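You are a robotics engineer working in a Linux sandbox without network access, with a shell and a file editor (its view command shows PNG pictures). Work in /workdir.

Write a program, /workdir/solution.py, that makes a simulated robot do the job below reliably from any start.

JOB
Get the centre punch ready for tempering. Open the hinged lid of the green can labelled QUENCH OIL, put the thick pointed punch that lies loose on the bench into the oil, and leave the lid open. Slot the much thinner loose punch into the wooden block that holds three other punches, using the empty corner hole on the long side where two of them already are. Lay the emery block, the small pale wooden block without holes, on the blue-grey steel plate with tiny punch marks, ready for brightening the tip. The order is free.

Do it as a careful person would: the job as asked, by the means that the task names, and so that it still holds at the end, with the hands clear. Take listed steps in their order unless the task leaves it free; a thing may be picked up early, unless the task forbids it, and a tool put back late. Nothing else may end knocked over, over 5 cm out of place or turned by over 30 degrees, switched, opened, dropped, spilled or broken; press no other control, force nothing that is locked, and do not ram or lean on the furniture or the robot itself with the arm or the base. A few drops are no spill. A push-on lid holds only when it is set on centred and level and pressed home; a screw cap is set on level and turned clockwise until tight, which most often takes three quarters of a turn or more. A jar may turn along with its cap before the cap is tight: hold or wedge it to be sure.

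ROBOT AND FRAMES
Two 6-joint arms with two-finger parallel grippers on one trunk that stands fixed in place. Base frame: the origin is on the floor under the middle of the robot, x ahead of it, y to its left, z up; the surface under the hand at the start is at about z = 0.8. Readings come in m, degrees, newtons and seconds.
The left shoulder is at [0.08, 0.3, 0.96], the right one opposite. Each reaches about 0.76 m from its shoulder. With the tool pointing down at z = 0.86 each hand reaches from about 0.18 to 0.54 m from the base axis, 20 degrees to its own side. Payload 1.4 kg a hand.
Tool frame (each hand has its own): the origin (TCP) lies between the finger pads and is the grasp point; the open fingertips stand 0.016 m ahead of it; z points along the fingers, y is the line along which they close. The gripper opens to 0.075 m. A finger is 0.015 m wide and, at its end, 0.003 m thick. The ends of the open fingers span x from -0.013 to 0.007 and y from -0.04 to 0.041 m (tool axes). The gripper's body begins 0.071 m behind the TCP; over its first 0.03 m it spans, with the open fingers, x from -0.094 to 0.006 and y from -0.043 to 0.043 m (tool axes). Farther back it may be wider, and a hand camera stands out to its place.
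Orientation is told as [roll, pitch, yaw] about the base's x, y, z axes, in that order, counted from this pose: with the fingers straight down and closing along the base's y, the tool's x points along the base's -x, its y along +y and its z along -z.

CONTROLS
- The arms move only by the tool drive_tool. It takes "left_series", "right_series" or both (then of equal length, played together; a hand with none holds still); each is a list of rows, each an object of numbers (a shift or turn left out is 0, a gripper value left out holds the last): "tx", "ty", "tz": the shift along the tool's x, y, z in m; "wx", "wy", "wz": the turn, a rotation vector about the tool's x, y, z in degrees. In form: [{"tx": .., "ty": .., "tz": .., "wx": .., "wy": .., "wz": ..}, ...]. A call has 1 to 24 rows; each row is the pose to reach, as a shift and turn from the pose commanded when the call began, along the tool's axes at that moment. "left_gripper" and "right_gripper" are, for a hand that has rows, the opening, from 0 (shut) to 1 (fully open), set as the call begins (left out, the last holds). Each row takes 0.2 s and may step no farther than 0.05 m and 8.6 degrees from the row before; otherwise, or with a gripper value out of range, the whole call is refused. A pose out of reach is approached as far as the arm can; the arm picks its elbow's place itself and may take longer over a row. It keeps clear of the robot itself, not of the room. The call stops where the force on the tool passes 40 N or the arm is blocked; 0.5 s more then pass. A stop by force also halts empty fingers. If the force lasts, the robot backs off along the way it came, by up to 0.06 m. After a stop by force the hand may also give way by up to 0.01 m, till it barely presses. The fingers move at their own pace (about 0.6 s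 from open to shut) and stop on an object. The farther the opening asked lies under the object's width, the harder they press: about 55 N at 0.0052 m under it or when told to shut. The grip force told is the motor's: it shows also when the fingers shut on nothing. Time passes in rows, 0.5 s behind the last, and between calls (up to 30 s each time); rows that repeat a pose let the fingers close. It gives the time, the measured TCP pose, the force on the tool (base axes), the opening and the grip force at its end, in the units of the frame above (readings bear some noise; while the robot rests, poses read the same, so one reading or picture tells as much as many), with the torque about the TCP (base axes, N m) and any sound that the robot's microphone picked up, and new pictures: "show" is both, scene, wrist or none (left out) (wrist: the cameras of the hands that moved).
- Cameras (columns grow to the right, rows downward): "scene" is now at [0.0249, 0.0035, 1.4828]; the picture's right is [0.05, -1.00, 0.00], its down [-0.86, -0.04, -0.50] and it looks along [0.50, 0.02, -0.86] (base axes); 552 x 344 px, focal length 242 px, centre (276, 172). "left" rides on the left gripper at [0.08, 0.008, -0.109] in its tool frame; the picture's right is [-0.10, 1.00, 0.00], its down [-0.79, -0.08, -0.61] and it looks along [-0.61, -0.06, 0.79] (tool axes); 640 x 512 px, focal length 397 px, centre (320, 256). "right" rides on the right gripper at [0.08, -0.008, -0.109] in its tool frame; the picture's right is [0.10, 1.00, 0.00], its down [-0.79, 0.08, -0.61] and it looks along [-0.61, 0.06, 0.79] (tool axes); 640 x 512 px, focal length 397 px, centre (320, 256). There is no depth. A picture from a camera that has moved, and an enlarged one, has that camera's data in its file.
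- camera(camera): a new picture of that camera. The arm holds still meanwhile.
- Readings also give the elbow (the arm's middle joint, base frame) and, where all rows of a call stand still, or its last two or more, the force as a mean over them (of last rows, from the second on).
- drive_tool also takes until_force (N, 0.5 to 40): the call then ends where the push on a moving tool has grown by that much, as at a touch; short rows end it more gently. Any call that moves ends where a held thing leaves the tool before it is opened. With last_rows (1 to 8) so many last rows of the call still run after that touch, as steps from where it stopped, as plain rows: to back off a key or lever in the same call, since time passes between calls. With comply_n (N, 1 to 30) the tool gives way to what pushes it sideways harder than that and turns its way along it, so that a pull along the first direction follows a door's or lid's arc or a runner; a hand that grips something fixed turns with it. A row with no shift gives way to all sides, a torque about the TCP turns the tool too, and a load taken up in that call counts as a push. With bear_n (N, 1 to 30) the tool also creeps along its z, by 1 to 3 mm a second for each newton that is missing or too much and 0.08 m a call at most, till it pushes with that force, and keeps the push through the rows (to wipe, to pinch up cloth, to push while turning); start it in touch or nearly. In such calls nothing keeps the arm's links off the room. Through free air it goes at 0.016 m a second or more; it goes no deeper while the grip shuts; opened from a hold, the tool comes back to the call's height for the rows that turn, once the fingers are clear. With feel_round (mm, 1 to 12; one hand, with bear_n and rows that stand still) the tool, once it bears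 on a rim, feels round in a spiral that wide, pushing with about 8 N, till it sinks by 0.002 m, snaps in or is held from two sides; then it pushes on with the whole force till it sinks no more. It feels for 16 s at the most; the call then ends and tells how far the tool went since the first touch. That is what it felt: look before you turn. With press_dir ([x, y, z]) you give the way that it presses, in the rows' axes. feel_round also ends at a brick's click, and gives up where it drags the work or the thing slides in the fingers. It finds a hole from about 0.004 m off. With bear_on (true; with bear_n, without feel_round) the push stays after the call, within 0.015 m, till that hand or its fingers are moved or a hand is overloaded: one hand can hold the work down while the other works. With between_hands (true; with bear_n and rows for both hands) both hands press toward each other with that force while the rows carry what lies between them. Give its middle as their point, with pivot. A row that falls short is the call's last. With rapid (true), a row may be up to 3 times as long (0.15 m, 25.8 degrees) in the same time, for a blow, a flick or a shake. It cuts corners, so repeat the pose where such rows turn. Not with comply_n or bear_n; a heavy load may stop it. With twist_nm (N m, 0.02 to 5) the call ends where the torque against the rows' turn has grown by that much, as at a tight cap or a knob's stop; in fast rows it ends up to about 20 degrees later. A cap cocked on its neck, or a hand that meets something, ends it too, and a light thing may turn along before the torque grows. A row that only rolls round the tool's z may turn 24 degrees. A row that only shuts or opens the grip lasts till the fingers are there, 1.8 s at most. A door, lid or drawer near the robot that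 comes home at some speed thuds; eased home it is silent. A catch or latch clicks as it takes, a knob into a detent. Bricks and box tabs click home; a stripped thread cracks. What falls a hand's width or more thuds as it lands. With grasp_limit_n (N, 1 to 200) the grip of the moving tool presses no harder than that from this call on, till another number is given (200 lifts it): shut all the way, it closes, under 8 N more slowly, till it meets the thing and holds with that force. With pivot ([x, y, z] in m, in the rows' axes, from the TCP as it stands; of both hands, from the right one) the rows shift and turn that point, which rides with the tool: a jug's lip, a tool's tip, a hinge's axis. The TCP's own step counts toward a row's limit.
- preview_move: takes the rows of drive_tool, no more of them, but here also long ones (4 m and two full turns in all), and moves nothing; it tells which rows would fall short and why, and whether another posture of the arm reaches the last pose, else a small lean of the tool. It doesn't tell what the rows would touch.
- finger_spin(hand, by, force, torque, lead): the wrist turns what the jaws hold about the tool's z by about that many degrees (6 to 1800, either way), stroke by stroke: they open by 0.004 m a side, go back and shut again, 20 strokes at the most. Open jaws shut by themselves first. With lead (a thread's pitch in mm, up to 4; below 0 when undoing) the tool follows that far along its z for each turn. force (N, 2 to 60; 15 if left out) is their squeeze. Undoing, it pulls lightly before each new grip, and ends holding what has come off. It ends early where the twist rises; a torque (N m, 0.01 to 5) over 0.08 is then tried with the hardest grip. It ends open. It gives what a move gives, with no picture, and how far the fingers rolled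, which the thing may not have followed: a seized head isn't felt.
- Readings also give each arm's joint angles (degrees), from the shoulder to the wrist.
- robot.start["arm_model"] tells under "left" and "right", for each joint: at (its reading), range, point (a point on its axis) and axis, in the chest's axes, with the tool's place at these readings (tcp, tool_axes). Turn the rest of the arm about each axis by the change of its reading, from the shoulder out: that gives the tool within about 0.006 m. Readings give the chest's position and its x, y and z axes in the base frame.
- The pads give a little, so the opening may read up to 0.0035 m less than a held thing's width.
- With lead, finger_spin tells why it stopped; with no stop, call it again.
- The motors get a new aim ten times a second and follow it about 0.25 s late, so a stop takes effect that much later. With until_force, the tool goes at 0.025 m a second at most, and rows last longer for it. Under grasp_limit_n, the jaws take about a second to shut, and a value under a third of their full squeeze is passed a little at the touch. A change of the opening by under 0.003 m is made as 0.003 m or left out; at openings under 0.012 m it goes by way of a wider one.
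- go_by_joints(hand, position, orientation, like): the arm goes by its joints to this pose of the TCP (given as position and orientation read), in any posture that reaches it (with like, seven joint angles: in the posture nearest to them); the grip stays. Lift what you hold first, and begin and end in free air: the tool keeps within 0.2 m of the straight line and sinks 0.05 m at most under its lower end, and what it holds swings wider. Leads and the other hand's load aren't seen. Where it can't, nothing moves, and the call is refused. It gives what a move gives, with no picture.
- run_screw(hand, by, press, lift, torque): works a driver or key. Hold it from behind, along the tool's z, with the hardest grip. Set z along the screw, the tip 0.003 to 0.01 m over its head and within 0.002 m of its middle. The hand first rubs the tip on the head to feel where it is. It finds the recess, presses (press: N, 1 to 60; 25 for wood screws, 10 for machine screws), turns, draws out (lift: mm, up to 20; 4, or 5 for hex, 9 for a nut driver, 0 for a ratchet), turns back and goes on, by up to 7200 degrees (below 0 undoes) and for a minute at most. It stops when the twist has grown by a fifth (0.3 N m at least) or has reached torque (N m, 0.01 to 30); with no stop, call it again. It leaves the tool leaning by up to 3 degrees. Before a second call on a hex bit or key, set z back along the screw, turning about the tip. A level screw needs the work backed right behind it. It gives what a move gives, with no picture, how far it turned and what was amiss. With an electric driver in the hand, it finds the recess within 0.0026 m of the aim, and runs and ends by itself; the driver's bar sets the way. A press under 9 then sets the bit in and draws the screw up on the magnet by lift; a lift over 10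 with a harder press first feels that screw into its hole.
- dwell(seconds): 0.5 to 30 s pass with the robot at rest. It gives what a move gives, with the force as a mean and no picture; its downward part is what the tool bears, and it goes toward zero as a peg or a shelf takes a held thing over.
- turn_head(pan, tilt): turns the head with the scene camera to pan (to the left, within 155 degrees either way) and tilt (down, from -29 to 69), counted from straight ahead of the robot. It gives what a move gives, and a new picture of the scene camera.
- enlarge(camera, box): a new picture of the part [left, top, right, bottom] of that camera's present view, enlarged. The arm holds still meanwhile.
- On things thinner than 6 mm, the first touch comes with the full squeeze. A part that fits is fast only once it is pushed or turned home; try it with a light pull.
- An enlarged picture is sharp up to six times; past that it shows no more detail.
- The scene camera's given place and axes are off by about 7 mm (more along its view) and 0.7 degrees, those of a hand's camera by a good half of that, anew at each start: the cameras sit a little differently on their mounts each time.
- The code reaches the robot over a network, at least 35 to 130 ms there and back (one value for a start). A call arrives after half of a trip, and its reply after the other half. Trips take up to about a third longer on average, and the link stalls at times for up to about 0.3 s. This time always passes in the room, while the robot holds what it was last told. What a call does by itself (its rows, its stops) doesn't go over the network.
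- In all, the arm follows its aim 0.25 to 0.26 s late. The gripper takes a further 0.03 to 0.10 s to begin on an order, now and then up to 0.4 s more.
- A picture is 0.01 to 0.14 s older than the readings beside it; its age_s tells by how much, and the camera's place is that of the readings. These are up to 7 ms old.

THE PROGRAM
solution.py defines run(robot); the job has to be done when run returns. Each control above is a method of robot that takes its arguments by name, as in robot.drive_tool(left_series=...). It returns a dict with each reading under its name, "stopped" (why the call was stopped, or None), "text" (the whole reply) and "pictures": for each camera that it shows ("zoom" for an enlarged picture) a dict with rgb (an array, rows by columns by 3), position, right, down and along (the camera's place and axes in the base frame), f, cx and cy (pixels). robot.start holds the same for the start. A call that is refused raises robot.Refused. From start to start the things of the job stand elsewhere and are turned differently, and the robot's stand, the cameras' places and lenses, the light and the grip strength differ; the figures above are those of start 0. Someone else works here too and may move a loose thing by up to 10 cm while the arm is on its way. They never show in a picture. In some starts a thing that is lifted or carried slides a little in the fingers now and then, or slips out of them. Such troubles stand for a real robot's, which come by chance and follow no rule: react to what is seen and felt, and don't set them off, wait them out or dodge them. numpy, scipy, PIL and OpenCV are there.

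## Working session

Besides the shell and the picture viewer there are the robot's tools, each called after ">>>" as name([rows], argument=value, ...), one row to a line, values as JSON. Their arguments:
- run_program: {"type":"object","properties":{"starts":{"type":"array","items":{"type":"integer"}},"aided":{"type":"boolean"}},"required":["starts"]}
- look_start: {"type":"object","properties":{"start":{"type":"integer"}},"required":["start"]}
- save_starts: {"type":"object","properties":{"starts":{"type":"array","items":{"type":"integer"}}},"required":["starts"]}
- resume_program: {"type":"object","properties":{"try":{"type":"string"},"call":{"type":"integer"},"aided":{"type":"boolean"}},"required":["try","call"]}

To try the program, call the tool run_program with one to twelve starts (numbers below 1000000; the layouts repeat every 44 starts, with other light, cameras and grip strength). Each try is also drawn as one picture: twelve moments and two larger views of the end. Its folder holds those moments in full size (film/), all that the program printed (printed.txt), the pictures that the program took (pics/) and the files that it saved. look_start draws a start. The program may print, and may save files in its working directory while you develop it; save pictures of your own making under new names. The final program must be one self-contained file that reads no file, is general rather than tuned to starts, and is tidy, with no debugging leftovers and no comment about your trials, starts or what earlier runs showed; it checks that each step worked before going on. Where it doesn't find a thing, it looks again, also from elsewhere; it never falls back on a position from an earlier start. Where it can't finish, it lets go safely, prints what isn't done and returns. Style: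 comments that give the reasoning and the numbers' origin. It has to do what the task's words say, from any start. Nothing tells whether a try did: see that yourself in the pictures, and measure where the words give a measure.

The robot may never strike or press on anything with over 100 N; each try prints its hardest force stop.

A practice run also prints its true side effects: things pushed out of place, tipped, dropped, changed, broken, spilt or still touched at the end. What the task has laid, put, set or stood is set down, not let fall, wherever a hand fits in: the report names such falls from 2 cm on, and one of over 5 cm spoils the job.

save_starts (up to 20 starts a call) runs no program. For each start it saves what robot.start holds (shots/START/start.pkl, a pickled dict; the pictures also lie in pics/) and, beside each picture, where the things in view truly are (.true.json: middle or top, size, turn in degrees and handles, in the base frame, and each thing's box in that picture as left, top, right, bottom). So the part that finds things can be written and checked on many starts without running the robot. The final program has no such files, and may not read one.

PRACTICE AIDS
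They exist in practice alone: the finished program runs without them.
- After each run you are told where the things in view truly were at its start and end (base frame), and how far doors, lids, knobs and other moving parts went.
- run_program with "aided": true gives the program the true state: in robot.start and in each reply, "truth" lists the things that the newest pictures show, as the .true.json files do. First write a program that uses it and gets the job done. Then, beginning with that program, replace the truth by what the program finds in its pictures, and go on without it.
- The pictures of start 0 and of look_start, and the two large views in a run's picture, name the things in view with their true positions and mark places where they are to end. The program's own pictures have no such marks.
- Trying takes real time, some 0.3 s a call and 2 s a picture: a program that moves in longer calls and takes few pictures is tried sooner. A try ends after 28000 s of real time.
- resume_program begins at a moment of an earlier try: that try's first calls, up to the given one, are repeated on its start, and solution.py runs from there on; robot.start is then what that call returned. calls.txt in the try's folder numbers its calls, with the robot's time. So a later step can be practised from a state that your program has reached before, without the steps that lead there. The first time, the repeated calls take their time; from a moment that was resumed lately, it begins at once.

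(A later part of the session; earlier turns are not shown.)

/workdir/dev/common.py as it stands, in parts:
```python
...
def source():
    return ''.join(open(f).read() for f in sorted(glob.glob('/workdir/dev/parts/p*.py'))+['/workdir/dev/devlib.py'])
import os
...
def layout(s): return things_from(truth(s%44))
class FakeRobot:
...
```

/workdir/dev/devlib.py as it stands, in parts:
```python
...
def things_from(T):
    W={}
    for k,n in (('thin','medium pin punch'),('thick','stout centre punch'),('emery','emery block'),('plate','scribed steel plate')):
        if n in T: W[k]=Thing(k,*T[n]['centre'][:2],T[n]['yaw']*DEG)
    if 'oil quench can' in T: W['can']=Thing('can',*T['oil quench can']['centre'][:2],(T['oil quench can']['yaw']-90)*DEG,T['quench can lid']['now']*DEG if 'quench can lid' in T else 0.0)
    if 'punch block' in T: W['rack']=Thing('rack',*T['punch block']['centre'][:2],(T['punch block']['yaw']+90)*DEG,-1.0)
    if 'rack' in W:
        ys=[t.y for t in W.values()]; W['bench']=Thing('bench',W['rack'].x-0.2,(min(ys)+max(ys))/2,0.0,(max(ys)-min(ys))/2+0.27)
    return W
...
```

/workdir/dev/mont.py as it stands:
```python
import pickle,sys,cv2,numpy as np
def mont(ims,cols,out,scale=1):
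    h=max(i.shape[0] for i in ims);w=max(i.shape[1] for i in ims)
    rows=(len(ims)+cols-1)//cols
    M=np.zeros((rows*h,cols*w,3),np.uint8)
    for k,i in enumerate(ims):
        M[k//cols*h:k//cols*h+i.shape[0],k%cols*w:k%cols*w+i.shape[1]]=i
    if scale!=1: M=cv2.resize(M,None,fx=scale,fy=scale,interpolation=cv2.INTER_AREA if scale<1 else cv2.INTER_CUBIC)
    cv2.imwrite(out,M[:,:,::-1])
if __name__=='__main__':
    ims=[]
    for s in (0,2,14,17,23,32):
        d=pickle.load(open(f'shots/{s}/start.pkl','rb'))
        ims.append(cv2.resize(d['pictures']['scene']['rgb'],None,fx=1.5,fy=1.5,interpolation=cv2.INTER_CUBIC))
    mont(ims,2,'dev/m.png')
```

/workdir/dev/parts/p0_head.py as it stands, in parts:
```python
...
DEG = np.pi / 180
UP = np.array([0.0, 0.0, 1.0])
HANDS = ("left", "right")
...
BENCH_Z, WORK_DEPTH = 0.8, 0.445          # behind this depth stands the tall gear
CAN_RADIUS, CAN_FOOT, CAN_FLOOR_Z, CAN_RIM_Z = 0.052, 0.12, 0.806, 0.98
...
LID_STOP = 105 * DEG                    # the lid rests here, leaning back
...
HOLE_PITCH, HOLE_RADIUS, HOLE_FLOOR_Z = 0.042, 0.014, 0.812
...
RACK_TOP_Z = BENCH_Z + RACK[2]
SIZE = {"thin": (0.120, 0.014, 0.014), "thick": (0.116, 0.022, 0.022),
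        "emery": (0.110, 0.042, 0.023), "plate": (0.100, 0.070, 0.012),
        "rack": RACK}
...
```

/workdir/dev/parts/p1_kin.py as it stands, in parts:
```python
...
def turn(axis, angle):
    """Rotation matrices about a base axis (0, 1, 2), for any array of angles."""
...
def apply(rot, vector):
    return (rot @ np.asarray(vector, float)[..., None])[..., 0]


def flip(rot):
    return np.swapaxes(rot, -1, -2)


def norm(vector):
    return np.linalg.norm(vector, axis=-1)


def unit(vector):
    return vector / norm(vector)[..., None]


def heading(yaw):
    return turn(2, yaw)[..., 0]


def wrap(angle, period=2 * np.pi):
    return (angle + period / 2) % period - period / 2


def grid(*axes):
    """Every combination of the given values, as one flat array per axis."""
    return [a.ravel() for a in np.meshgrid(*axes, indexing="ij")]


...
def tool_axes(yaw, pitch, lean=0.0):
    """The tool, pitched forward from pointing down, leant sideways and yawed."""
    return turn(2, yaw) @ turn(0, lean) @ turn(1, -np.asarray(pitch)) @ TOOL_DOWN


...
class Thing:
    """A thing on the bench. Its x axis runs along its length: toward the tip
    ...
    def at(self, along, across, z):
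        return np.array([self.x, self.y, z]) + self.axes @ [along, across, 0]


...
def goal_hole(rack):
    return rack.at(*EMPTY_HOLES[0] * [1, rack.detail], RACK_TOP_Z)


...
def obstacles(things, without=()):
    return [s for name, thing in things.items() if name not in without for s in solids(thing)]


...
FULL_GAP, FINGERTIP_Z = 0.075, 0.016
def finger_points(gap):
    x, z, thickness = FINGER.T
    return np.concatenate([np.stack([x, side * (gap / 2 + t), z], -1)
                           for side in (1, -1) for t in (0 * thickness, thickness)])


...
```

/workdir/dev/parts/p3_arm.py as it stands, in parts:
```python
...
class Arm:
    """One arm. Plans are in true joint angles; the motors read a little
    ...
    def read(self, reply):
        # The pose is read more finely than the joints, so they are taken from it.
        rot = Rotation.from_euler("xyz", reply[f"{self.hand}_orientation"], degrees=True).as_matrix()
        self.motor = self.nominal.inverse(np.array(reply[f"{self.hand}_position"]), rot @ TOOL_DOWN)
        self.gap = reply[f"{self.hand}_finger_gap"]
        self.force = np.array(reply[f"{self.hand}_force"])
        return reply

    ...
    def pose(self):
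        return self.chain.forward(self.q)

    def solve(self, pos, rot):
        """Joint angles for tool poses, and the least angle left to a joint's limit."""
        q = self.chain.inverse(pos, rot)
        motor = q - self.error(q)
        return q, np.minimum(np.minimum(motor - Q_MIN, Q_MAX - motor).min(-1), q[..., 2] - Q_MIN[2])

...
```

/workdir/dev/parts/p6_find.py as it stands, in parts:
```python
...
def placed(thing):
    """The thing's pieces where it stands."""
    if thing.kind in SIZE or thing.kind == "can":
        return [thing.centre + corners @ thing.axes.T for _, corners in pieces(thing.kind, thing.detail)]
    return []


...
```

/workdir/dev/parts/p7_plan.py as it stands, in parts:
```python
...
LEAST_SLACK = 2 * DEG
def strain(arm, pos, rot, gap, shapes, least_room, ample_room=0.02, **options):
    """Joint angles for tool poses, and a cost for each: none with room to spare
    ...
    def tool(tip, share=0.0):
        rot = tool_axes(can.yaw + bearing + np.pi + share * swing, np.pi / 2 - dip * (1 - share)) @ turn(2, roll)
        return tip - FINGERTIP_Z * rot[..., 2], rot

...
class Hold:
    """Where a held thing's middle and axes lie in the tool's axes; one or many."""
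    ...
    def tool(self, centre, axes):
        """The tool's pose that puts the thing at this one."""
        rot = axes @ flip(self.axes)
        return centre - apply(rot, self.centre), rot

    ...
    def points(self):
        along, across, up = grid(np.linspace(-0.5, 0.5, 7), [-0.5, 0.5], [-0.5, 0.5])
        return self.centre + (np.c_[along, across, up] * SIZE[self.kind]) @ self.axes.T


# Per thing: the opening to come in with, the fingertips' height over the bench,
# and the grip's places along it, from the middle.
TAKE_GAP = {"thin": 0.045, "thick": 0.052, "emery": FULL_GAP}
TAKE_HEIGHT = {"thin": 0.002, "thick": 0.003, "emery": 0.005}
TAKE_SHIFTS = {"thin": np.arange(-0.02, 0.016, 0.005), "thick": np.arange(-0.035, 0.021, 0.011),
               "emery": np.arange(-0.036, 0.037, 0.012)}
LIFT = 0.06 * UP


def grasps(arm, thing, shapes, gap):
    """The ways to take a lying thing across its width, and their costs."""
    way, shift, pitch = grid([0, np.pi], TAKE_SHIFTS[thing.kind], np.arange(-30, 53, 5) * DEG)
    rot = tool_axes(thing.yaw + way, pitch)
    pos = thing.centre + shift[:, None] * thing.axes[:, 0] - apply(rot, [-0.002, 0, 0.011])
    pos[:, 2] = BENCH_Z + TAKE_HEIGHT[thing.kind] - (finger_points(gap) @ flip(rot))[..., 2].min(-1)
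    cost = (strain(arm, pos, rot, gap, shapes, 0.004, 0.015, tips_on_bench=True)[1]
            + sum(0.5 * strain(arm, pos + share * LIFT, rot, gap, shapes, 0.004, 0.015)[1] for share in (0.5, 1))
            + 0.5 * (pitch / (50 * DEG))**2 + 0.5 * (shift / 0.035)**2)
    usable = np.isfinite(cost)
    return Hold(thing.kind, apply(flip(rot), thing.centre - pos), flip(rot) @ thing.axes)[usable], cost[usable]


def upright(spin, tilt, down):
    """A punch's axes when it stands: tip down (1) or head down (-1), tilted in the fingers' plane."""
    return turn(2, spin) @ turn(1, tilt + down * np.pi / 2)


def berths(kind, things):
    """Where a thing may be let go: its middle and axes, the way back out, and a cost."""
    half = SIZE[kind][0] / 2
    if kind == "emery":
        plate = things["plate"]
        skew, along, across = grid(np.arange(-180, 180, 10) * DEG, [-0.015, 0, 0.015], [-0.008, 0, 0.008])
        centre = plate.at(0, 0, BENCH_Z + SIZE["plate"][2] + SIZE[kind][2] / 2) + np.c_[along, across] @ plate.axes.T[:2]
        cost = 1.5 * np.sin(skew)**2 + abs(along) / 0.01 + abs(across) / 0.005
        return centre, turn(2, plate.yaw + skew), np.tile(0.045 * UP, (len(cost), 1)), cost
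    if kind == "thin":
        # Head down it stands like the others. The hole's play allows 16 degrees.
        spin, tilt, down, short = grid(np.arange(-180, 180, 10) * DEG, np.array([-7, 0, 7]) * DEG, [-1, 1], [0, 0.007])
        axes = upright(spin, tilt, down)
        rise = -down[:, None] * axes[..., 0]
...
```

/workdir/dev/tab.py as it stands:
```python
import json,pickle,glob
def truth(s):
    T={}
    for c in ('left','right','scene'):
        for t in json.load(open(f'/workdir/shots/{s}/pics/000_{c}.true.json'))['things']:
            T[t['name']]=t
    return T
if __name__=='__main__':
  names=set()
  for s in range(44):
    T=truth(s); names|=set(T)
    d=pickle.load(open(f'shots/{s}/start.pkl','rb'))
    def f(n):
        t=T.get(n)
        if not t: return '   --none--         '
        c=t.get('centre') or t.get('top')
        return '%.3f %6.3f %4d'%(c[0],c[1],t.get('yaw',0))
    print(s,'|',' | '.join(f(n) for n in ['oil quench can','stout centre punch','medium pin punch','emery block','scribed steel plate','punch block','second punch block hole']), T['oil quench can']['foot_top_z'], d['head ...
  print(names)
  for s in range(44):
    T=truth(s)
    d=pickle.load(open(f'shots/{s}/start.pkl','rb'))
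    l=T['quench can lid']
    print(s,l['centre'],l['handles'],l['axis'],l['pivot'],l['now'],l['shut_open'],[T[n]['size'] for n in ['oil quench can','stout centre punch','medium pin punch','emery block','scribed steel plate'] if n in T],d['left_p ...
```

View /workdir/dev/m.png

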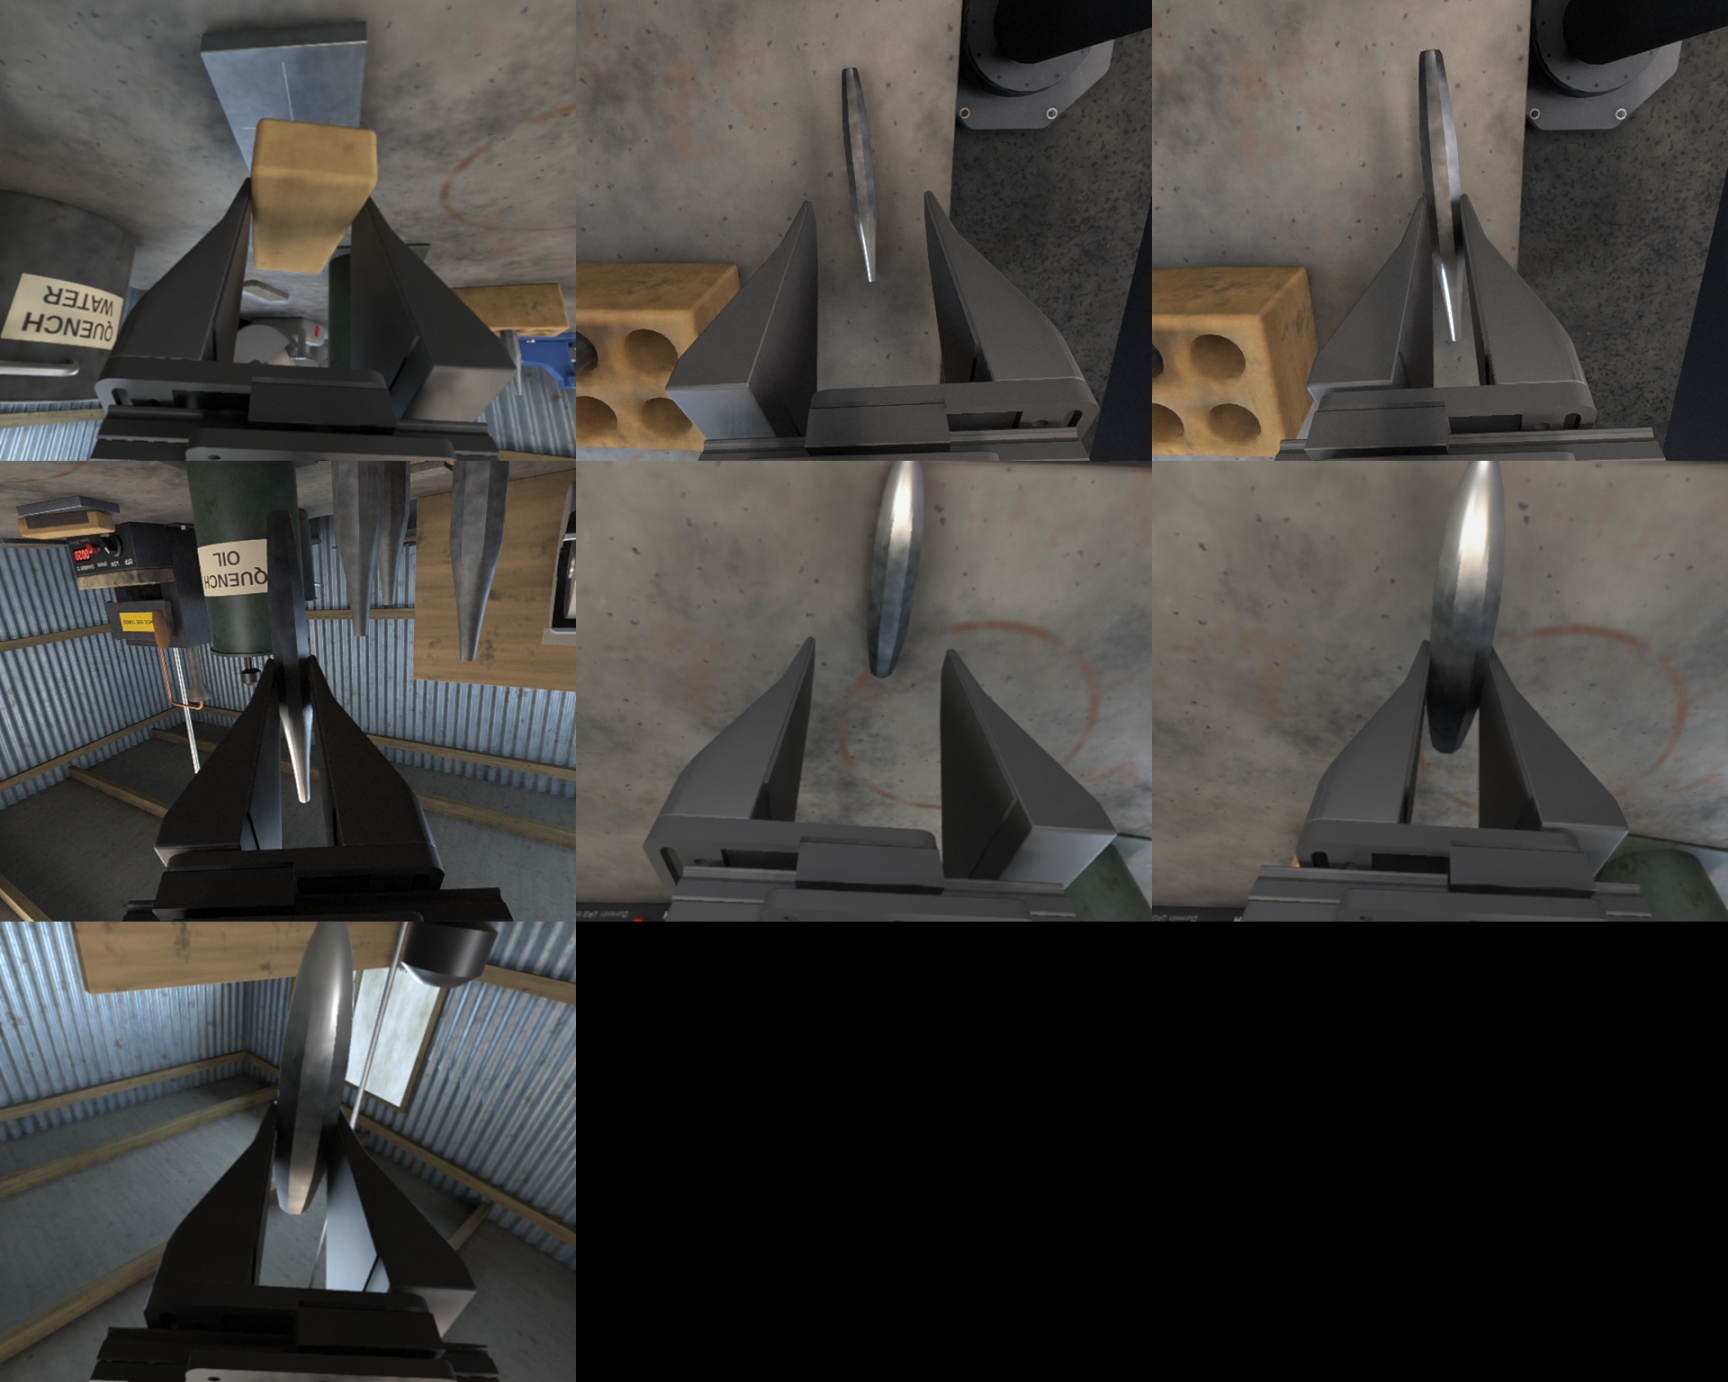

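```bash
cd /workdir/dev; cat m_lid.py t13.py t10.py; cat /workdir/runs/014_start24/printed.txt | head -30; cat /workdir/runs/013_start0/printed.txt | head -40
```

```text
def lid_now(robot):
    robot.camera(camera='scene'); return TRUTH['quench can lid']['now'],TRUTH['oil quench can']['centre'],TRUTH['oil quench can']['yaw']
def run(robot):
    robot=Spy(robot); job=Job(robot); load_state(job,'/workdir/runs/012_start0/state.pkl')
    try:
        job.things=dev_things(robot); can=job.things['can']; arm=job.arms['right']
        others=obstacles(job.things,['can'])
        for stop in (20,45,70,85,100):
            can.detail=lid_now(robot)[0]*DEG
            c,rows=plan_lid(arm,can,others,stop*DEG)
            pos,rot=knob_grip(can,*rows[0])
            job.travel(arm,arm.solve(pos-0.04*rot[:,2],rot)[0],obstacles(job.things))
            arm.follow(arm.line(pos,rot),0.05,opening=KNOB_GAP)
            job.sight(arm)
            arm.grip(0,8)
            print('gap',arm.gap,'err',(arm.pose[0]-pos)*1e3,'F',arm.force,end=' ')
            fine=np.stack([np.interp(np.arange(0,len(rows)-0.9,0.5),np.arange(len(rows)),c) for c in rows.T],1)
            pos,rot=knob_grip(can,*fine.T)
            st=arm.follow(arm.solve(pos,rot)[0][1:],0.05)
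            print(stop,st,'gap',arm.gap,'F',arm.force,lid_now(robot)[0],end=' ')
            arm.grip(KNOB_GAP); robot.dwell(seconds=3)
            print('released',lid_now(robot))
            arm.follow(arm.line(pos[-1]-0.04*rot[-1][:,2],rot[-1]),0.05)
        job.park(arm)
    finally:
        pickle.dump(LOG,open('log.pkl','wb'))
from common import *
arms=[Arm(FakeRobot(0),h) for h in HANDS]
for s in map(int,sys.argv[1:]):
    W=layout(s); o=[]; t=time.time()
    for k in ('emery','thin','thick'):
        if k=='thick': W['can'].detail=LID_STOP
        try:
            a,hold,gap,c,(p,r,out,away)=plan_transfer(arms,k,W)
            pk=hold.tool(W[k].centre,W[k].axes)[1]
            pitch=np.arctan2(-pk[2,0],-pk[2,2])/DEG; A=r@hold.axes; ctr=p+r@hold.centre
            ex={'emery':'sk %3.0f'%(wrap(np.arctan2(A[1,0],A[0,0])-W['plate'].yaw,np.pi)/DEG),'thin':'up' if A[2,0]>0 else 'DOWN','thick':'low %.3f'%(ctr[2]-0.058*abs(A[2,0]))}[k]
            o.append('%s %.1f p%3.0f %s%s'%(a.hand[0],c,pitch,ex,'' if gap==TAKE_GAP[k] else ' NARROW'))
        except Trouble: o.append('NONE')
    print(s,' | '.join(o),'%.0fs'%(time.time()-t))
from common import *
rng=np.random.default_rng(0)
def ev(W,s):
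    o=[]
    for h in HANDS:
        a=Arm(FakeRobot(0),h); sh=obstacles(W,['can']); c,rows=plan_lid(a,W['can'],sh); c2,q=plan_rim_lift(a,W['can'],sh)
        o+=[c if rows[-1][0]>94*DEG else np.inf,c2]
    o=np.array(o)
    if o[[0,2]].min()>3: print(s,'%.2f %.2f %4.0f'%(W['can'].x,W['can'].y,wrap(W['can'].yaw)/DEG),o.round(1))
for s in range(44): ev(layout(s),s)
print('random yaw')
for s in range(44):
    W=layout(s); W['can'].yaw=rng.uniform(-np.pi,np.pi); ev(W,s)
calls 67 [array([0.8 , 0.78, 0.46, 0.34, 0.58, 1.1 ]), array([0.71, 0.36, 0.5 , 0.48, 0.72, 0.94])]
emery right take err [0.5 0.9 2.7] gap 0.0409 0.0409 0.0409 hold err [-7.3 -1.7 -1.5] (61.0, 1) None put err [-0.9 -0.8  1. ] [0.603, -0.174, 0.824] ([0.604, -0.174, 0.823], 61.0, 0, None)
thin left take err [-0.7 -0.3  0.6] gap 0.0132 0.0132 0.0132 hold err [ -1.7 -12.8  10.7] (93.0, 90) None put err [16.6  0.1 34. ] [0.452, 0.276, 0.92] ([0.445, 0.189, 0.807], -141.0, 90, None)
call 115 left F [0.2 1.  2.6]
None err [-0.5 -0.2  0.4] F [-2.6  0.7  1.7] -0.0 [0.629, 0.111, 0.89]
None err [-0.2 -0.  -1.2] F [ 0.  -0.8 -2.5] -0.0 [0.629, 0.111, 0.89]
None err [-0.8 -0.7 -1.7] F [-5.   1.6  1.6] -0.0 [0.629, 0.111, 0.89]
None err [-0.8 -1.  -0.3] F [-8.1  3.1  0.5] -0.0 [0.629, 0.111, 0.89]
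None err [ 0.4 -0.3 -4.1] F [ 4.8 -1.4 -0.2] -0.0 [0.629, 0.111, 0.89]
thick right take err [-1.1  0.8  0.4] gap 0.0216 0.0216 0.0216 hold err [ -6.3 -12.7   7.8] (-87.0, 89) Traceback (most recent call last):
  File "<frozen runpy>", line 203, in _run_module_as_main
  File "<frozen runpy>", line 88, in _run_code
  File "solution.py", line 1184, in run
    move(job,robot,'thick')
    ~~~~^^^^^^^^^^^^^^^^^^^
  File "solution.py", line 1168, in move
    st=arm.follow(arm.line(p,r),0.05)
  File "solution.py", line 461, in follow
    stop = self.send(np.array(aims), **options)
  File "solution.py", line 433, in send
    reply = self.read(self.robot.drive_tool(**{f"{self.hand}_series": series}, **options))
                      ~~~~~~~~~~~~~~~~~~~~~^^^^^^^^^^^^^^^^^^^^^^^^^^^^^^^^^^^^^^^^^^^^^^
  File "solution.py", line 1114, in f
    return s.note(getattr(s.r,name)(**k))
                  ~~~~~~~~~~~~~~~~~^^^^^
           ~~~~~~~~~~~~^^
gap 0.0213 err [ 2.285 -0.509  0.15 ] F [-2.4 -2.1 -1. ] 20 None gap 0.0213 F [2.  0.2 4.2] 20.5 released (-0.0, [0.554, 0.017, 0.89], 86.0)
gap 0.0217 err [-1.651  2.095 -0.824] F [-3.9 -2.4  0.7] 45 None gap 0.0216 F [ 5.1  1.4 -1.1] 44.4 released (-0.0, [0.554, 0.017, 0.89], 86.0)
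gap 0.0217 err [-2.227  1.504  0.374] F [-4.2 -1.4 -0.2] 70 None gap 0.0217 F [ 2.9 -0.4  0.2] 69.0 released (-0.0, [0.554, 0.017, 0.89], 86.0)
gap 0.0217 err [-1.649  1.697 -0.676] F [-5.4 -1.   0.7] 85 None gap 0.0217 F [ 2.9 -0.2 -0.2] 85.5 released (85.5, [0.554, 0.017, 0.89], 86.0)
gap 0.0212 err [-0.162 -0.521 -7.826] F [-5.2 -3.7  0. ] 100 None gap 0.0212 F [7.8 6.4 3.5] 101.4 released (105.0, [0.554, 0.017, 0.89], 86.0)
```

```bash
cd /workdir/dev; python3 - <<'E'
p='parts/p7_plan.py'; s=open(p).read()
a=s.index('# Per thing: the opening to come in with')
s=s[:a]+'''# Per thing: the opening to come in with, the fingertips' height over the bench,
# and the grip's places along it, from the middle.
TAKE_GAP = {"thin": 0.045, "thick": 0.052, "emery": FULL_GAP}
TAKE_HEIGHT = {"thin": 0.002, "thick": 0.003, "emery": 0.005}
TAKE_SHIFTS = {"thin": np.arange(-0.02, 0.016, 0.005), "thick": np.arange(-0.035, 0.021, 0.011),
               "emery": np.arange(-0.036, 0.037, 0.012)}
LIFT = 0.06 * UP
# The fingers open this much more than the thing's width to let it go.
RELEASE_PLAY = 0.022


@dataclass
class Berth:
    """The tool's pose at a set-down, the way in (reversed) and the empty hand's way out."""
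    pos: np.ndarray
    rot: np.ndarray
    entry: np.ndarray
    exit: np.ndarray
    final: bool


@dataclass
class Transfer:
    cost: float
    arm: Arm = None
    hold: Hold = None
    gap: float = None
    berth: Berth = None


def cheapest(transfers):
    return min(transfers, key=lambda transfer: transfer.cost, default=Transfer(np.inf))


def all_holds(kind):
    """The ways to hold a lying thing across its width, and their costs."""
    way, pitch, shift = grid([0, np.pi], np.arange(-30, 53, 5) * DEG, TAKE_SHIFTS[kind])
    rot = tool_axes(way, pitch)
    pos = np.outer(shift, [1, 0, 0]) - apply(rot, [-0.002, 0, 0.011])
    pos[:, 2] = TAKE_HEIGHT[kind] - SIZE[kind][2] / 2 - (finger_points(0.0) @ flip(rot))[..., 2].min(-1)
    return Hold(kind, -apply(flip(rot), pos), flip(rot)), 0.5 * (pitch / (50 * DEG))**2 + 0.5 * (shift / 0.035)**2


def handling(arm, hold, centre, axes, gap, shapes):
    """The cost of taking a thing from the bench at this pose, or of laying it there."""
    pos, rot = hold.tool(centre, axes)
    return (strain(arm, pos, rot, gap, shapes, 0.004, 0.015, tips_on_bench=True)[1]
            + sum(0.5 * strain(arm, pos + share * LIFT, rot, gap, shapes, 0.004, 0.015)[1] for share in (0.5, 1)))


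def upright(spin, tilt, down):
    """A punch's axes when it stands: tip down (1) or head down (-1), tilted in the fingers' plane."""
    return turn(2, spin) @ turn(1, tilt + down * np.pi / 2)


def berths(kind, things):
    """Where a thing may be let go: its middle and axes, the way back out, and a cost."""
    half = SIZE[kind][0] / 2
    if kind == "emery":
        plate = things["plate"]
        skew, along, across = grid(np.arange(-180, 180, 10) * DEG, [-0.015, 0, 0.015], [-0.008, 0, 0.008])
        centre = plate.at(0, 0, BENCH_Z + SIZE["plate"][2] + SIZE[kind][2] / 2) + np.c_[along, across] @ plate.axes.T[:2]
        cost = 1.5 * np.sin(skew)**2 + abs(along) / 0.01 + abs(across) / 0.005
        return centre, turn(2, plate.yaw + skew), np.tile(0.045 * UP, (len(cost), 1)), cost
    if kind == "thin":
        # Head down it stands like the others. The hole's play allows 16 degrees.
        spin, tilt, down, short = grid(np.arange(-180, 180, 10) * DEG, np.array([-7, 0, 7]) * DEG, [-1, 1], [0, 0.007])
        axes = upright(spin, tilt, down)
        rise = -down[:, None] * axes[..., 0]
        depth = RACK_TOP_Z - HOLE_FLOOR_Z
        centre = goal_hole(things["rack"]) - depth / 2 * UP + (half - depth / 2 + short)[:, None] * rise
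        return centre, axes, (depth + 0.02 - short)[:, None] * rise, 6.0 * (down > 0) + 6 * abs(tilt) + 100 * short
    spin, tilt, down, depth = grid(np.arange(-180, 180, 15) * DEG, np.arange(-24, 25, 12) * DEG, [-1, 1],
                                   np.arange(0.06, 0.13, 0.015))
    axes = upright(spin, tilt, down)
    rise = -down[:, None] * axes[..., 0]
    centre = things["can"].at(0, 0, CAN_RIM_Z) - np.outer(depth / 2, UP) + (half - depth / 2)[:, None] * rise
    return centre, axes, np.outer(depth + 0.02, UP), abs(tilt) + 30 * (0.13 - depth)


def plan_berth(arm, holds, hold_cost, things):
    """The best of the holds together with its set-down at the thing's goal."""
    kind = holds.kind
    shapes = obstacles(things, without=[kind])
    holds, hold_cost = holds[np.isfinite(hold_cost)], hold_cost[np.isfinite(hold_cost)]
    centre, axes, entry, cost = berths(kind, things)
    pos, rot = holds[:, None].tool(centre, axes)
    cost = hold_cost[:, None] + cost
    gap = SIZE[kind][1] + RELEASE_PLAY
    # Reach is quick to check; the room is then checked for the likeliest only.
    for step in (0, entry):
        cost = np.where(arm.solve(pos + step, rot)[1] > LEAST_SLACK, cost, np.inf)
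    ranked = np.argsort(cost, axis=None)[:np.isfinite(cost).sum()]
    best = Transfer(np.inf)
    for first in range(0, len(ranked), 1500):
        i, j = np.unravel_index(ranked[first:first + 1500], cost.shape)
        if cost[i[0], j[0]] > best.cost:
            break
        p, r = pos[i, j], rot[i, j]
        away = entry[j] if kind == "emery" else 0.015 * UP - 0.06 * r[..., 2]
        total = cost[i, j] + strain(arm, p, r, gap, shapes, 0.003, 0.01)[1]
        for step in (entry[j] / 2, entry[j], away):
            fit = np.isfinite(total)
            total[fit] += 0.4 * strain(arm, (p + step)[fit], r[fit], gap, shapes, 0.003, 0.015)[1]
        k = total.argmin()
        if total[k] < best.cost:
            best = Transfer(total[k], arm, holds[i[k]], TAKE_GAP[kind], Berth(p[k], r[k], entry[j[k]], away[k], True))
    return best


def free_spots(kind, things, eye):
    """Poses on the bench where a thing can lie clear of the others and in the
    head camera's sight: middles, axes, and a cost for the way there."""
    bench, thing = things["bench"], things[kind]
    x, y, yaw = grid(bench.x + np.arange(0.08, 0.33, 0.04), bench.y + np.arange(-0.42, 0.43, 0.04), np.arange(0, 360, 20) * DEG)
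    centre, axes = np.c_[x, y, np.full(len(x), thing.centre[2])], turn(2, yaw)
    body = centre[:, None] + np.linspace(-0.06, 0.06, 5)[:, None] * axes[:, None, :, 0]
    sight_lines = body[:, :, None] + np.linspace(0.04, 0.3, 8)[:, None] * unit(eye - body)[:, :, None]
    usable = body[..., 0].min(1) > bench.x + 0.04
    for shape in obstacles(things, without=[kind]):
        usable &= (shape(body).min(1) > 0.045) & (shape(sight_lines).min((1, 2)) > 0.01)
    return centre[usable], axes[usable], 3 * norm(centre - thing.centre)[usable]


def plan_aside(arm, hold, gap, spots, shapes):
    """The transfer that lays a thing at the cheapest of the spots."""
    centre, axes, cost = spots
    cost = cost + handling(arm, hold, centre, axes, gap, shapes)
    if not np.isfinite(cost).any():
        return Transfer(np.inf)
    k = cost.argmin()
    return Transfer(cost[k], arm, hold, gap, Berth(*hold.tool(centre[k], axes[k]), LIFT, LIFT, False))


# Laying a thing down and taking it anew is worth this much strain.
RELAY_COST = 3.0


def plan_transfer(arms, kind, things, eye, then=None):
    """The best way to take a thing to its goal; where no one hold serves well, to a
    spot from which another does. With `then`, the things as they will stand by the
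    time it goes to its goal, only such a spot is looked for."""
    thing, shapes = things[kind], obstacles(things, without=[kind])
    holds, base = all_holds(kind)
    takes = [(arm, gap, base + extra + handling(arm, holds, thing.centre, thing.axes, gap, shapes))
             for arm in arms for gap, extra in ((TAKE_GAP[kind], 0.0), (SIZE[kind][1] + 0.016, 1.5))]
    options = [] if then else [replace(plan_berth(arm, holds, cost, things), gap=gap) for arm, gap, cost in takes]
    if cheapest(options).cost > RELAY_COST + 2:
        later = then or things
        centre, axes, way = free_spots(kind, later, eye)
        # Unlike holds are tried: from either end, in three ranges of pitch.
        groups = np.array_split(np.arange(len(base)), 6)
        onward = np.full(len(way), np.inf)
        for arm, group in itertools.product(arms, groups):
            last = plan_berth(arm, holds[group], base[group], later)
            if last.arm:
                onward = np.minimum(onward, last.cost + handling(arm, last.hold, centre, axes, last.gap, obstacles(later, [kind])))
        usable = np.isfinite(onward)
        for (arm, gap, cost), group in itertools.product(takes, groups):
            k = group[cost[group].argmin()]
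            if np.isfinite(cost[k]):
                spots = centre[usable], axes[usable], (RELAY_COST + cost[k] + way + onward)[usable]
                options.append(plan_aside(arm, holds[k], gap, spots, shapes))
    return cheapest(options)


'''
s=s.replace("            fit = np.isfinite(total)\n            total[fit] += 0.4 * strain(arm, (p + step)[fit], r[fit],","            live = np.isfinite(total)\n            total[live] += 0.4 * strain(arm, (p + step)[live], r[live],")
open(p,'w').write(s)
p='devlib.py'; s=open(p).read()
s=s.replace("ys=[t.y for t in W.values()]; W['bench']=Thing('bench',W['rack'].x-0.2,(min(ys)+max(ys))/2,0.0,(max(ys)-min(ys))/2+0.27)","W['bench']=Thing('bench',W['rack'].x-0.2,W['rack'].y-0.23,0.0,0.52)")
open(p,'w').write(s)
E
cat > t13.py <<'E'
from common import *
from multiprocessing import Pool
arms=[Arm(FakeRobot(0),h) for h in HANDS]; EYE=np.array([0.03,0,1.49])
def one(s):
    W=layout(s); o=[]; t=time.time()
    for k in ('emery','thin','thick'):
        if k=='thick': W['can'].detail=LID_STOP
        for leg in range(3):
            T=plan_transfer(arms,k,W,EYE)
            if not T.arm: o.append(k+' NONE'); break
            hold=T.hold; p,r=T.berth.pos,T.berth.rot
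            pk=hold.tool(W[k].centre,W[k].axes)[1]
            pitch=np.arctan2(-pk[2,0],-pk[2,2])/DEG; A=r@hold.axes; ctr=p+r@hold.centre
            ex={'emery':'sk%3.0f'%(wrap(np.arctan2(A[1,0],A[0,0])-W['plate'].yaw,np.pi)/DEG),'thin':'up' if A[2,0]>0 else 'DOWN','thick':'low %.3f'%(ctr[2]-0.058*abs(A[2,0]))}[k]
            o.append('%s %.1f p%.0f %s%s'%(T.arm.hand[0],T.cost,pitch,ex if T.berth.final else 'RELAY','' if T.gap==TAKE_GAP[k] else ' NARROW'))
            if T.berth.final: break
            W[k]=Thing(k,ctr[0],ctr[1],np.arctan2(A[1,0],A[0,0]))
        o[-1]+=' |'
        if k!='thick': W.pop(k)
    return '%d %s %.0fs'%(s,' '.join(o),time.time()-t)
with Pool(2) as p:
    for l in p.imap(one,list(map(int,sys.argv[1:]))): print(l,flush=True)
E
export OMP_NUM_THREADS=1; python3 t13.py $(seq 0 43)
```

```text
0 r 2.0 p45 sk-40 | l 0.1 p-15 up | r 3.2 p10 low 0.921 | 3s
1 r 1.5 p45 sk-30 | l 1.8 p-5 up | r 2.4 p-0 low 0.920 | 4s
2 r 1.1 p35 sk  0 | l 3.3 p10 RELAY l 0.1 p-20 up | r 5.9 p25 RELAY l 2.3 p-0 low 0.920 | 12s
3 r 1.8 p45 sk-40 | l 0.2 p-25 up | r 3.2 p-10 low 0.923 | 6s
4 r 1.0 p30 sk  0 | l 3.5 p30 RELAY l 0.1 p-20 up | l 2.7 p10 low 0.921 | 9s
5 r 2.5 p45 sk-60 | l 0.1 p-20 up | r 2.3 p-0 low 0.920 | 6s
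6 r 1.6 p50 sk  0 | l 1.4 p-10 up | r 2.3 p-0 low 0.920 | 3s
7 r 1.1 p35 sk  0 | r 3.3 p25 RELAY l 0.1 p-20 up | r 3.3 p-25 low 0.923 | 7s
8 r 1.7 p45 sk 30 | l 0.3 p30 up | r 2.5 p-0 low 0.920 | 5s
9 r 0.9 p25 sk-10 | l 0.2 p25 up | r 2.5 p-0 low 0.920 | 4s
10 r 3.0 p50 sk 20 | r 0.2 p-20 up | r 5.9 p35 RELAY r 2.3 p-0 low 0.920 | 9s
11 r 2.3 p45 sk-50 | l 0.2 p25 up | r 2.3 p-0 low 0.920 | 4s
12 r 1.0 p35 sk  0 | l 0.1 p-20 up | r 2.4 p-10 low 0.920 | 4s
13 r 2.4 p45 sk-60 | l 0.2 p25 up | r 2.3 p-0 low 0.920 | 7s
14 emery NONE | l 0.1 p-20 up | l 2.4 p-20 low 0.920 | 3s
15 r 1.1 p35 sk 10 | l 3.5 p10 RELAY l 0.1 p-20 up | r 2.3 p-0 low 0.920 | 9s
16 r 0.9 p20 sk  0 | l 2.3 p-10 up | r 2.5 p-25 low 0.920 | 4s
17 r 3.2 p50 sk-20 | l 0.3 p35 up | l 3.1 p-10 low 0.923 | 4s
18 r 1.6 p50 sk-10 | l 3.3 p10 RELAY l 0.1 p-20 up | r 2.3 p-0 low 0.920 | 10s
19 r 1.5 p40 sk-30 | l 0.3 p-15 up | l 2.4 p-5 low 0.920 | 5s
20 r 0.9 p20 sk  0 | l 2.1 p25 up NARROW | l 4.7 p35 low 0.923 | 3s
21 r 1.1 p40 sk  0 | l 1.1 p25 up | r 5.6 p30 RELAY r 2.4 p-10 low 0.920 | 10s
22 r 1.8 p45 sk-40 | l 5.3 p-25 RELAY l 0.1 p-20 up | r 2.5 p-0 low 0.920 | 8s
23 l 3.1 p50 sk 10 | l 0.3 p30 up | r 3.3 p10 low 0.921 | 3s
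24 r 1.0 p30 sk-10 | l 0.1 p-20 up | r 2.3 p-0 low 0.920 | 5s
25 r 1.7 p50 sk 20 | l 0.1 p-20 up | l 2.5 p-0 low 0.920 | 5s
26 emery NONE | l 0.5 p35 up | l 4.0 p40 low 0.920 | 2s
27 r 2.7 p50 sk-40 | l 3.9 p35 RELAY l 0.2 p-20 up | r 5.8 p15 RELAY r 2.5 p-15 low 0.920 | 14s
28 l 2.3 p40 sk 60 | l 0.3 p35 up | l 2.3 p-0 low 0.920 | 3s
29 r 1.4 p45 sk 20 | l 0.2 p25 up | r 2.4 p-0 low 0.920 | 6s
30 r 1.8 p45 sk-30 | l 3.9 p-10 up | l 3.7 p-25 low 0.921 | 6s
31 r 2.9 p45 sk-90 | l 3.6 p-30 up NARROW | r 5.7 p25 RELAY l 2.3 p-5 low 0.920 | 7s
32 l 1.6 p45 sk 20 | l 4.4 p-10 up | l 2.7 p40 low 0.920 | 4s
33 r 1.3 p45 sk-20 | l 0.2 p-15 up | r 2.3 p-0 low 0.920 | 4s
34 r 2.9 p45 sk-90 | l 3.8 p30 RELAY l 0.2 p-20 up | l 2.3 p-0 low 0.920 | 5s
35 l 1.3 p45 sk-10 | l 0.3 p30 up | r 2.3 p-0 low 0.920 | 5s
36 r 1.0 p35 sk  0 | r 3.8 p40 RELAY l 0.2 p25 up | l 2.5 p-20 low 0.920 | 9s
37 r 1.8 p45 sk 40 | l 3.1 p-0 RELAY l 0.1 p-20 up | l 6.2 p40 RELAY r 2.3 p-5 low 0.920 | 15s
38 r 2.3 p50 sk 40 | l 3.6 p15 RELAY l 0.2 p-20 up | l 2.5 p-0 low 0.920 | 8s
39 r 1.1 p40 sk  0 | r 3.4 p-0 RELAY l 0.2 p-15 up | r 3.3 p30 low 0.923 | 8s
40 r 1.0 p35 sk  0 | l 3.2 p5 RELAY l 0.1 p-20 up | r 2.4 p-0 low 0.920 | 10s
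41 r 2.1 p45 sk-50 | l 0.2 p30 up | r 4.2 p20 low 0.920 | 3s
42 l 2.0 p45 sk 40 | l 0.3 p35 up | l 2.8 p45 low 0.920 | 2s
43 r 1.6 p45 sk-20 | l 0.7 p-15 up | r 2.3 p-0 low 0.920 | 4s
```

```bash
cd /workdir/dev; cat > t27.py <<'E'
from common import *
arms=[Arm(FakeRobot(0),h) for h in HANDS]
for s in (14,26):
    W=layout(s); print(s,[(k,round(t.x,3),round(t.y,3),round(t.yaw/DEG)) for k,t in W.items()])
    H,base=all_holds('emery'); sh=obstacles(W,['emery']); t=W['emery']
    for a in arms:
        for skew in (0,-15,15,-25,25,-35,35):
            ax=t.axes@turn(2,skew*DEG); p,r=H.tool(t.centre,ax)
            print(a.hand,skew,'slack',(a.solve(p,r)[1].max()/DEG).round(1),'lift',(np.minimum(a.solve(p,r)[1],a.solve(p+LIFT,r)[1]).max()/DEG).round(1),'cost',(base+handling(a,H,t.centre,ax,0.075,sh)).min().round(2))
        print('berth',plan_berth(a,H,base,W).cost)
E
python3 t27.py
```

```text
14 [('thin', 0.347, 0.488, -89), ('thick', 0.417, 0.25, -79), ('emery', 0.611, 0.072, 88), ('plate', 0.73, 0.179, 116), ('can', 0.568, 0.272, 21), ('rack', 0.53, 0.56, 0), ('bench', 0.33, 0.33, 0)]
left 0 slack -8.2 lift -8.2 cost inf
left -15 slack -8.2 lift -8.2 cost inf
left 15 slack 33.0 lift 27.0 cost inf
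left -25 slack -8.2 lift -8.2 cost inf
left 25 slack 42.7 lift 39.7 cost 2.97
left -35 slack -8.2 lift -8.2 cost inf
left 35 slack 49.6 lift 49.0 cost 0.93
berth 2.6486149649922917
right 0 slack -8.2 lift -8.2 cost inf
right -15 slack 22.9 lift 12.3 cost 1.27
right 15 slack -8.2 lift -8.2 cost inf
right -25 slack 38.1 lift 31.7 cost 0.79
right 25 slack -8.2 lift -8.2 cost inf
right -35 slack 46.6 lift 41.2 cost 0.49
right 35 slack -8.2 lift -8.2 cost inf
berth inf
26 [('thin', 0.438, 0.296, -158), ('thick', 0.541, -0.017, 4), ('emery', 0.587, -0.193, -66), ('plate', 0.701, -0.124, 66), ('can', 0.582, 0.121, -178), ('rack', 0.58, 0.31, 0), ('bench', 0.38, 0.08, 0)]
left 0 slack -8.2 lift -8.2 cost inf
left -15 slack -8.2 lift -8.2 cost inf
left 15 slack 16.2 lift 2.6 cost inf
left -25 slack -8.2 lift -8.2 cost inf
left 25 slack 18.1 lift 6.5 cost 1.41
left -35 slack -8.2 lift -8.2 cost inf
left 35 slack 13.0 lift -8.2 cost inf
berth inf
right 0 slack 15.6 lift -8.2 cost inf
right -15 slack -8.2 lift -8.2 cost inf
right 15 slack 39.9 lift 33.7 cost 0.18
right -25 slack 15.4 lift -8.2 cost inf
right 25 slack 47.8 lift 42.4 cost 0.12
right -35 slack 34.3 lift 29.2 cost 0.08
right 35 slack 52.4 lift 48.9 cost 0.12
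berth 1.4995483003138248
```

```bash
cd /workdir/dev; python3 - <<'E'
p='parts/p7_plan.py'; s=open(p).read()
s=s.replace('''# Per thing: the opening to come in with, the fingertips' height over the bench,
# and the grip's places along it, from the middle.
TAKE_GAP = {"thin": 0.045, "thick": 0.052, "emery": FULL_GAP}
''','''# Per thing: the fingertips' height over the bench, and the grip's places along it, from the middle.
''')
s=s.replace("    gap: float = None\n","")
a=s.index('def handling('); b=s.index('def upright(')
s=s[:a]+'''def handling(arm, pos, rot, gap, shapes, load=None):
    """The cost of bringing the tool down to a lying thing, and up again."""
    cost = strain(arm, pos, rot, gap, shapes, 0.004, 0.015, load=load, tips_on_bench=True)[1]
    for share in (0.5, 1):
        live = np.isfinite(cost)
        cost[live] += 0.5 * strain(arm, pos[live] + share * LIFT, rot[live], gap, shapes, 0.004, 0.015)[1]
    return cost


def takes(arm, holds, thing, shapes):
    """For each hold the best way to come by it: cost, opening and the tool's pose.
    The fingers may come in askew; as they shut, they turn the thing to fit."""
    pos, square = holds.tool(thing.centre, thing.axes)
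    options = []
    for skew, (play, extra) in itertools.product(np.array([0, -12, 12, -24, 24]) * DEG, ((0.03, 0.0), (0.016, 1.5))):
        # About 0.035 m of a finger's width lies beside the thing.
        gap = min(SIZE[thing.kind][1] / np.cos(skew) + 0.035 * np.tan(abs(skew)) + play, FULL_GAP)
        rot = turn(2, skew) @ square
        cost = extra + 6 * abs(skew) + handling(arm, pos, rot, gap, shapes)
        turned = pos[:, None] + (holds.points @ flip(rot))
        if skew:
            cost[np.min([shape(turned).min(-1) for shape in shapes], 0) < 0.003] = np.inf
        options.append((cost, np.full(len(cost), gap), pos, rot))
    best = np.argmin([option[0] for option in options], 0), np.arange(len(pos))
    return [np.array(part)[best] for part in zip(*options)]


'''+s[b:]
s=s.replace("        return self.centre + (np.c_[along, across, up] * SIZE[self.kind]) @ self.axes.T","        return self.centre[..., None, :] + (np.c_[along, across, up] * SIZE[self.kind]) @ flip(self.axes)")
s=s.replace("Transfer(total[k], arm, holds[i[k]], TAKE_GAP[kind], Berth(","Transfer(total[k], arm, holds[i[k]], Berth(")
a=s.index('def plan_aside(')
s=s[:a]+'''def plan_aside(arm, hold, spots, shapes):
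    """The transfer that lays a thing at the cheapest of the spots."""
    centre, axes, cost = spots
    pos, rot = hold.tool(centre, axes)
    cost = cost + handling(arm, pos, rot, SIZE[hold.kind][1] + RELEASE_PLAY, shapes)
    if not np.isfinite(cost).any():
        return Transfer(np.inf)
    k = cost.argmin()
    return Transfer(cost[k], arm, hold, Berth(pos[k], rot[k], LIFT, LIFT, False))


# Laying a thing down and taking it anew is worth this much strain.
RELAY_COST = 3.0


def plan_transfer(arms, kind, things, eye, then=None):
    """The best way to take a thing to its goal; where no one hold serves well, to a
    spot from which another does. With `then`, the things as they will stand by the
    time it goes to its goal, only such a spot is looked for."""
    shapes = obstacles(things, without=[kind])
    holds, base = all_holds(kind)
    costs = {arm: base + takes(arm, holds, things[kind], shapes)[0] for arm in arms}
    options = [] if then else [plan_berth(arm, holds, cost, things) for arm, cost in costs.items()]
    if cheapest(options).cost > RELAY_COST + 2:
        later = then or things
        centre, axes, way = free_spots(kind, later, eye)
        # Unlike holds are tried: from either end, in three ranges of pitch.
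        groups = list(itertools.product(arms, np.array_split(np.arange(len(base)), 6)))
        onward = np.full(len(way), np.inf)
        for arm, group in groups:
            last = plan_berth(arm, holds[group], base[group], later)
            if last.arm:
                onward = np.minimum(onward, last.cost + handling(
                    arm, *last.hold.tool(centre, axes), SIZE[kind][1] + 0.03, obstacles(later, without=[kind])))
        usable = np.isfinite(onward)
        for arm, group in groups:
            k = group[costs[arm][group].argmin()]
            if np.isfinite(costs[arm][k]):
                spots = centre[usable], axes[usable], (RELAY_COST + costs[arm][k] + way + onward)[usable]
                options.append(plan_aside(arm, holds[k], spots, shapes))
    return cheapest(options)


'''
s=s.replace("def handling(arm, pos, rot, gap, shapes, load=None):","def handling(arm, pos, rot, gap, shapes):").replace("0.004, 0.015, load=load, tips_on_bench=True)","0.004, 0.015, tips_on_bench=True)")
s=s.replace('''        turned = pos[:, None] + (holds.points @ flip(rot))
        if skew:
''','''        if skew:
            turned = pos[:, None] + holds.points @ flip(rot)
''')
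open(p,'w').write(s)
E
cat > t13.py <<'E'
from common import *
from multiprocessing import Pool
arms=[Arm(FakeRobot(0),h) for h in HANDS]; EYE=np.array([0.03,0,1.49])
def shove(W,k,rng):
    while True:
        t=W[k]; d=rng.uniform(0.04,0.1)*heading(rng.uniform(0,7)); n=replace(t,x=t.x+d[0],y=t.y+d[1]); P=np.concatenate(placed(n)); P=np.concatenate([P,(P+n.centre)/2,[n.centre]])
        if n.x>W['bench'].x+0.03 and min(s(P).min() for s in obstacles(W,[k]))>0.015: W[k]=n; return
def one(s):
    W=layout(s); o=[]; t=time.time(); rng=np.random.default_rng(s); bad=False
    for k in ('emery','thin','thick'):
        if k=='thick': W['can'].detail=LID_STOP
        if s>=44: shove(W,k,rng)
        for leg in range(3):
            T=plan_transfer(arms,k,W,EYE)
            if not T.arm: o.append(k+' NONE (%.2f %.2f %.0f)'%(W[k].x,W[k].y,W[k].yaw/DEG)); bad=True; break
            hold=T.hold; p,r=T.berth.pos,T.berth.rot
            c,gap,_,pk=[x[0] for x in takes(T.arm,hold[None],W[k],obstacles(W,[k]))]
            sk=Rotation.from_matrix(pk@hold.tool(W[k].centre,W[k].axes)[1].T).magnitude()/DEG
            pitch=np.arctan2(-pk[2,0],-pk[2,2])/DEG; A=r@hold.axes; ctr=p+r@hold.centre
            ex={'emery':'sk%3.0f'%(wrap(np.arctan2(A[1,0],A[0,0])-W['plate'].yaw,np.pi)/DEG),'thin':'up' if A[2,0]>0 else 'DOWN','thick':'low %.3f'%(ctr[2]-0.058*abs(A[2,0]))}[k]
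            o.append('%s %.1f p%.0f %s%s'%(T.arm.hand[0],T.cost,pitch,ex if T.berth.final else 'RELAY',' skew%.0f'%sk if sk>1 else '')); bad|=T.cost>8 or (sk>1 and s<44)
            if T.berth.final: break
            W[k]=Thing(k,ctr[0],ctr[1],np.arctan2(A[1,0],A[0,0]))
        o[-1]+=' |'
        if k!='thick': W.pop(k)
    return bad and '%d %s %.0fs'%(s,' '.join(o),time.time()-t)
with Pool(2) as p:
    for l in p.imap(one,list(map(int,sys.argv[1:]))):
        if l: print(l,flush=True)
E
export OMP_NUM_THREADS=1; time python3 t13.py $(seq 0 87)
```

```text
2 r 1.1 p35 sk  0 | r 2.8 p-25 up skew12 | l 4.0 p-10 low 0.920 skew12 | 3s
7 r 1.1 p35 sk  0 | l 1.4 p-20 up skew12 | r 3.3 p-25 low 0.923 | 3s
14 r 9.6 p50 RELAY skew24 l 2.8 p45 sk 70 | l 0.1 p-20 up | l 2.4 p-20 low 0.920 | 3s
16 r 0.9 p20 sk  0 | l 2.1 p20 up skew12 | r 2.5 p-25 low 0.920 | 3s
17 l 2.6 p45 sk-20 skew12 | l 0.3 p35 up | l 3.1 p-10 low 0.923 | 3s
20 r 0.9 p20 sk  0 | l 2.0 p30 up | l 4.5 p30 low 0.923 skew12 | 3s
21 r 1.1 p40 sk  0 | l 1.1 p25 up | l 3.7 p-20 low 0.920 skew12 | 2s
26 r 3.0 p45 sk-30 skew12 | l 0.5 p35 up | l 4.0 p40 low 0.920 | 1s
30 r 1.8 p45 sk-30 | l 3.0 p-20 up skew24 | l 3.7 p-25 low 0.921 | 4s
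31 r 2.9 p45 sk-90 | l 3.6 p-30 up | l 4.8 p-20 low 0.920 skew12 | 1s
32 l 1.6 p45 sk 20 | l 4.4 p-10 up skew12 | l 2.7 p40 low 0.920 | 3s
37 r 1.8 p45 sk 40 | r 3.6 p-20 up skew24 | r 5.3 p-10 low 0.920 skew24 | 6s
58 emery NONE (0.67 0.06 88) | l 0.3 p35 up | l 2.4 p-20 low 0.920 | 3s
real	3m15.529s
user	6m14.051s
sys	0m6.924s
```

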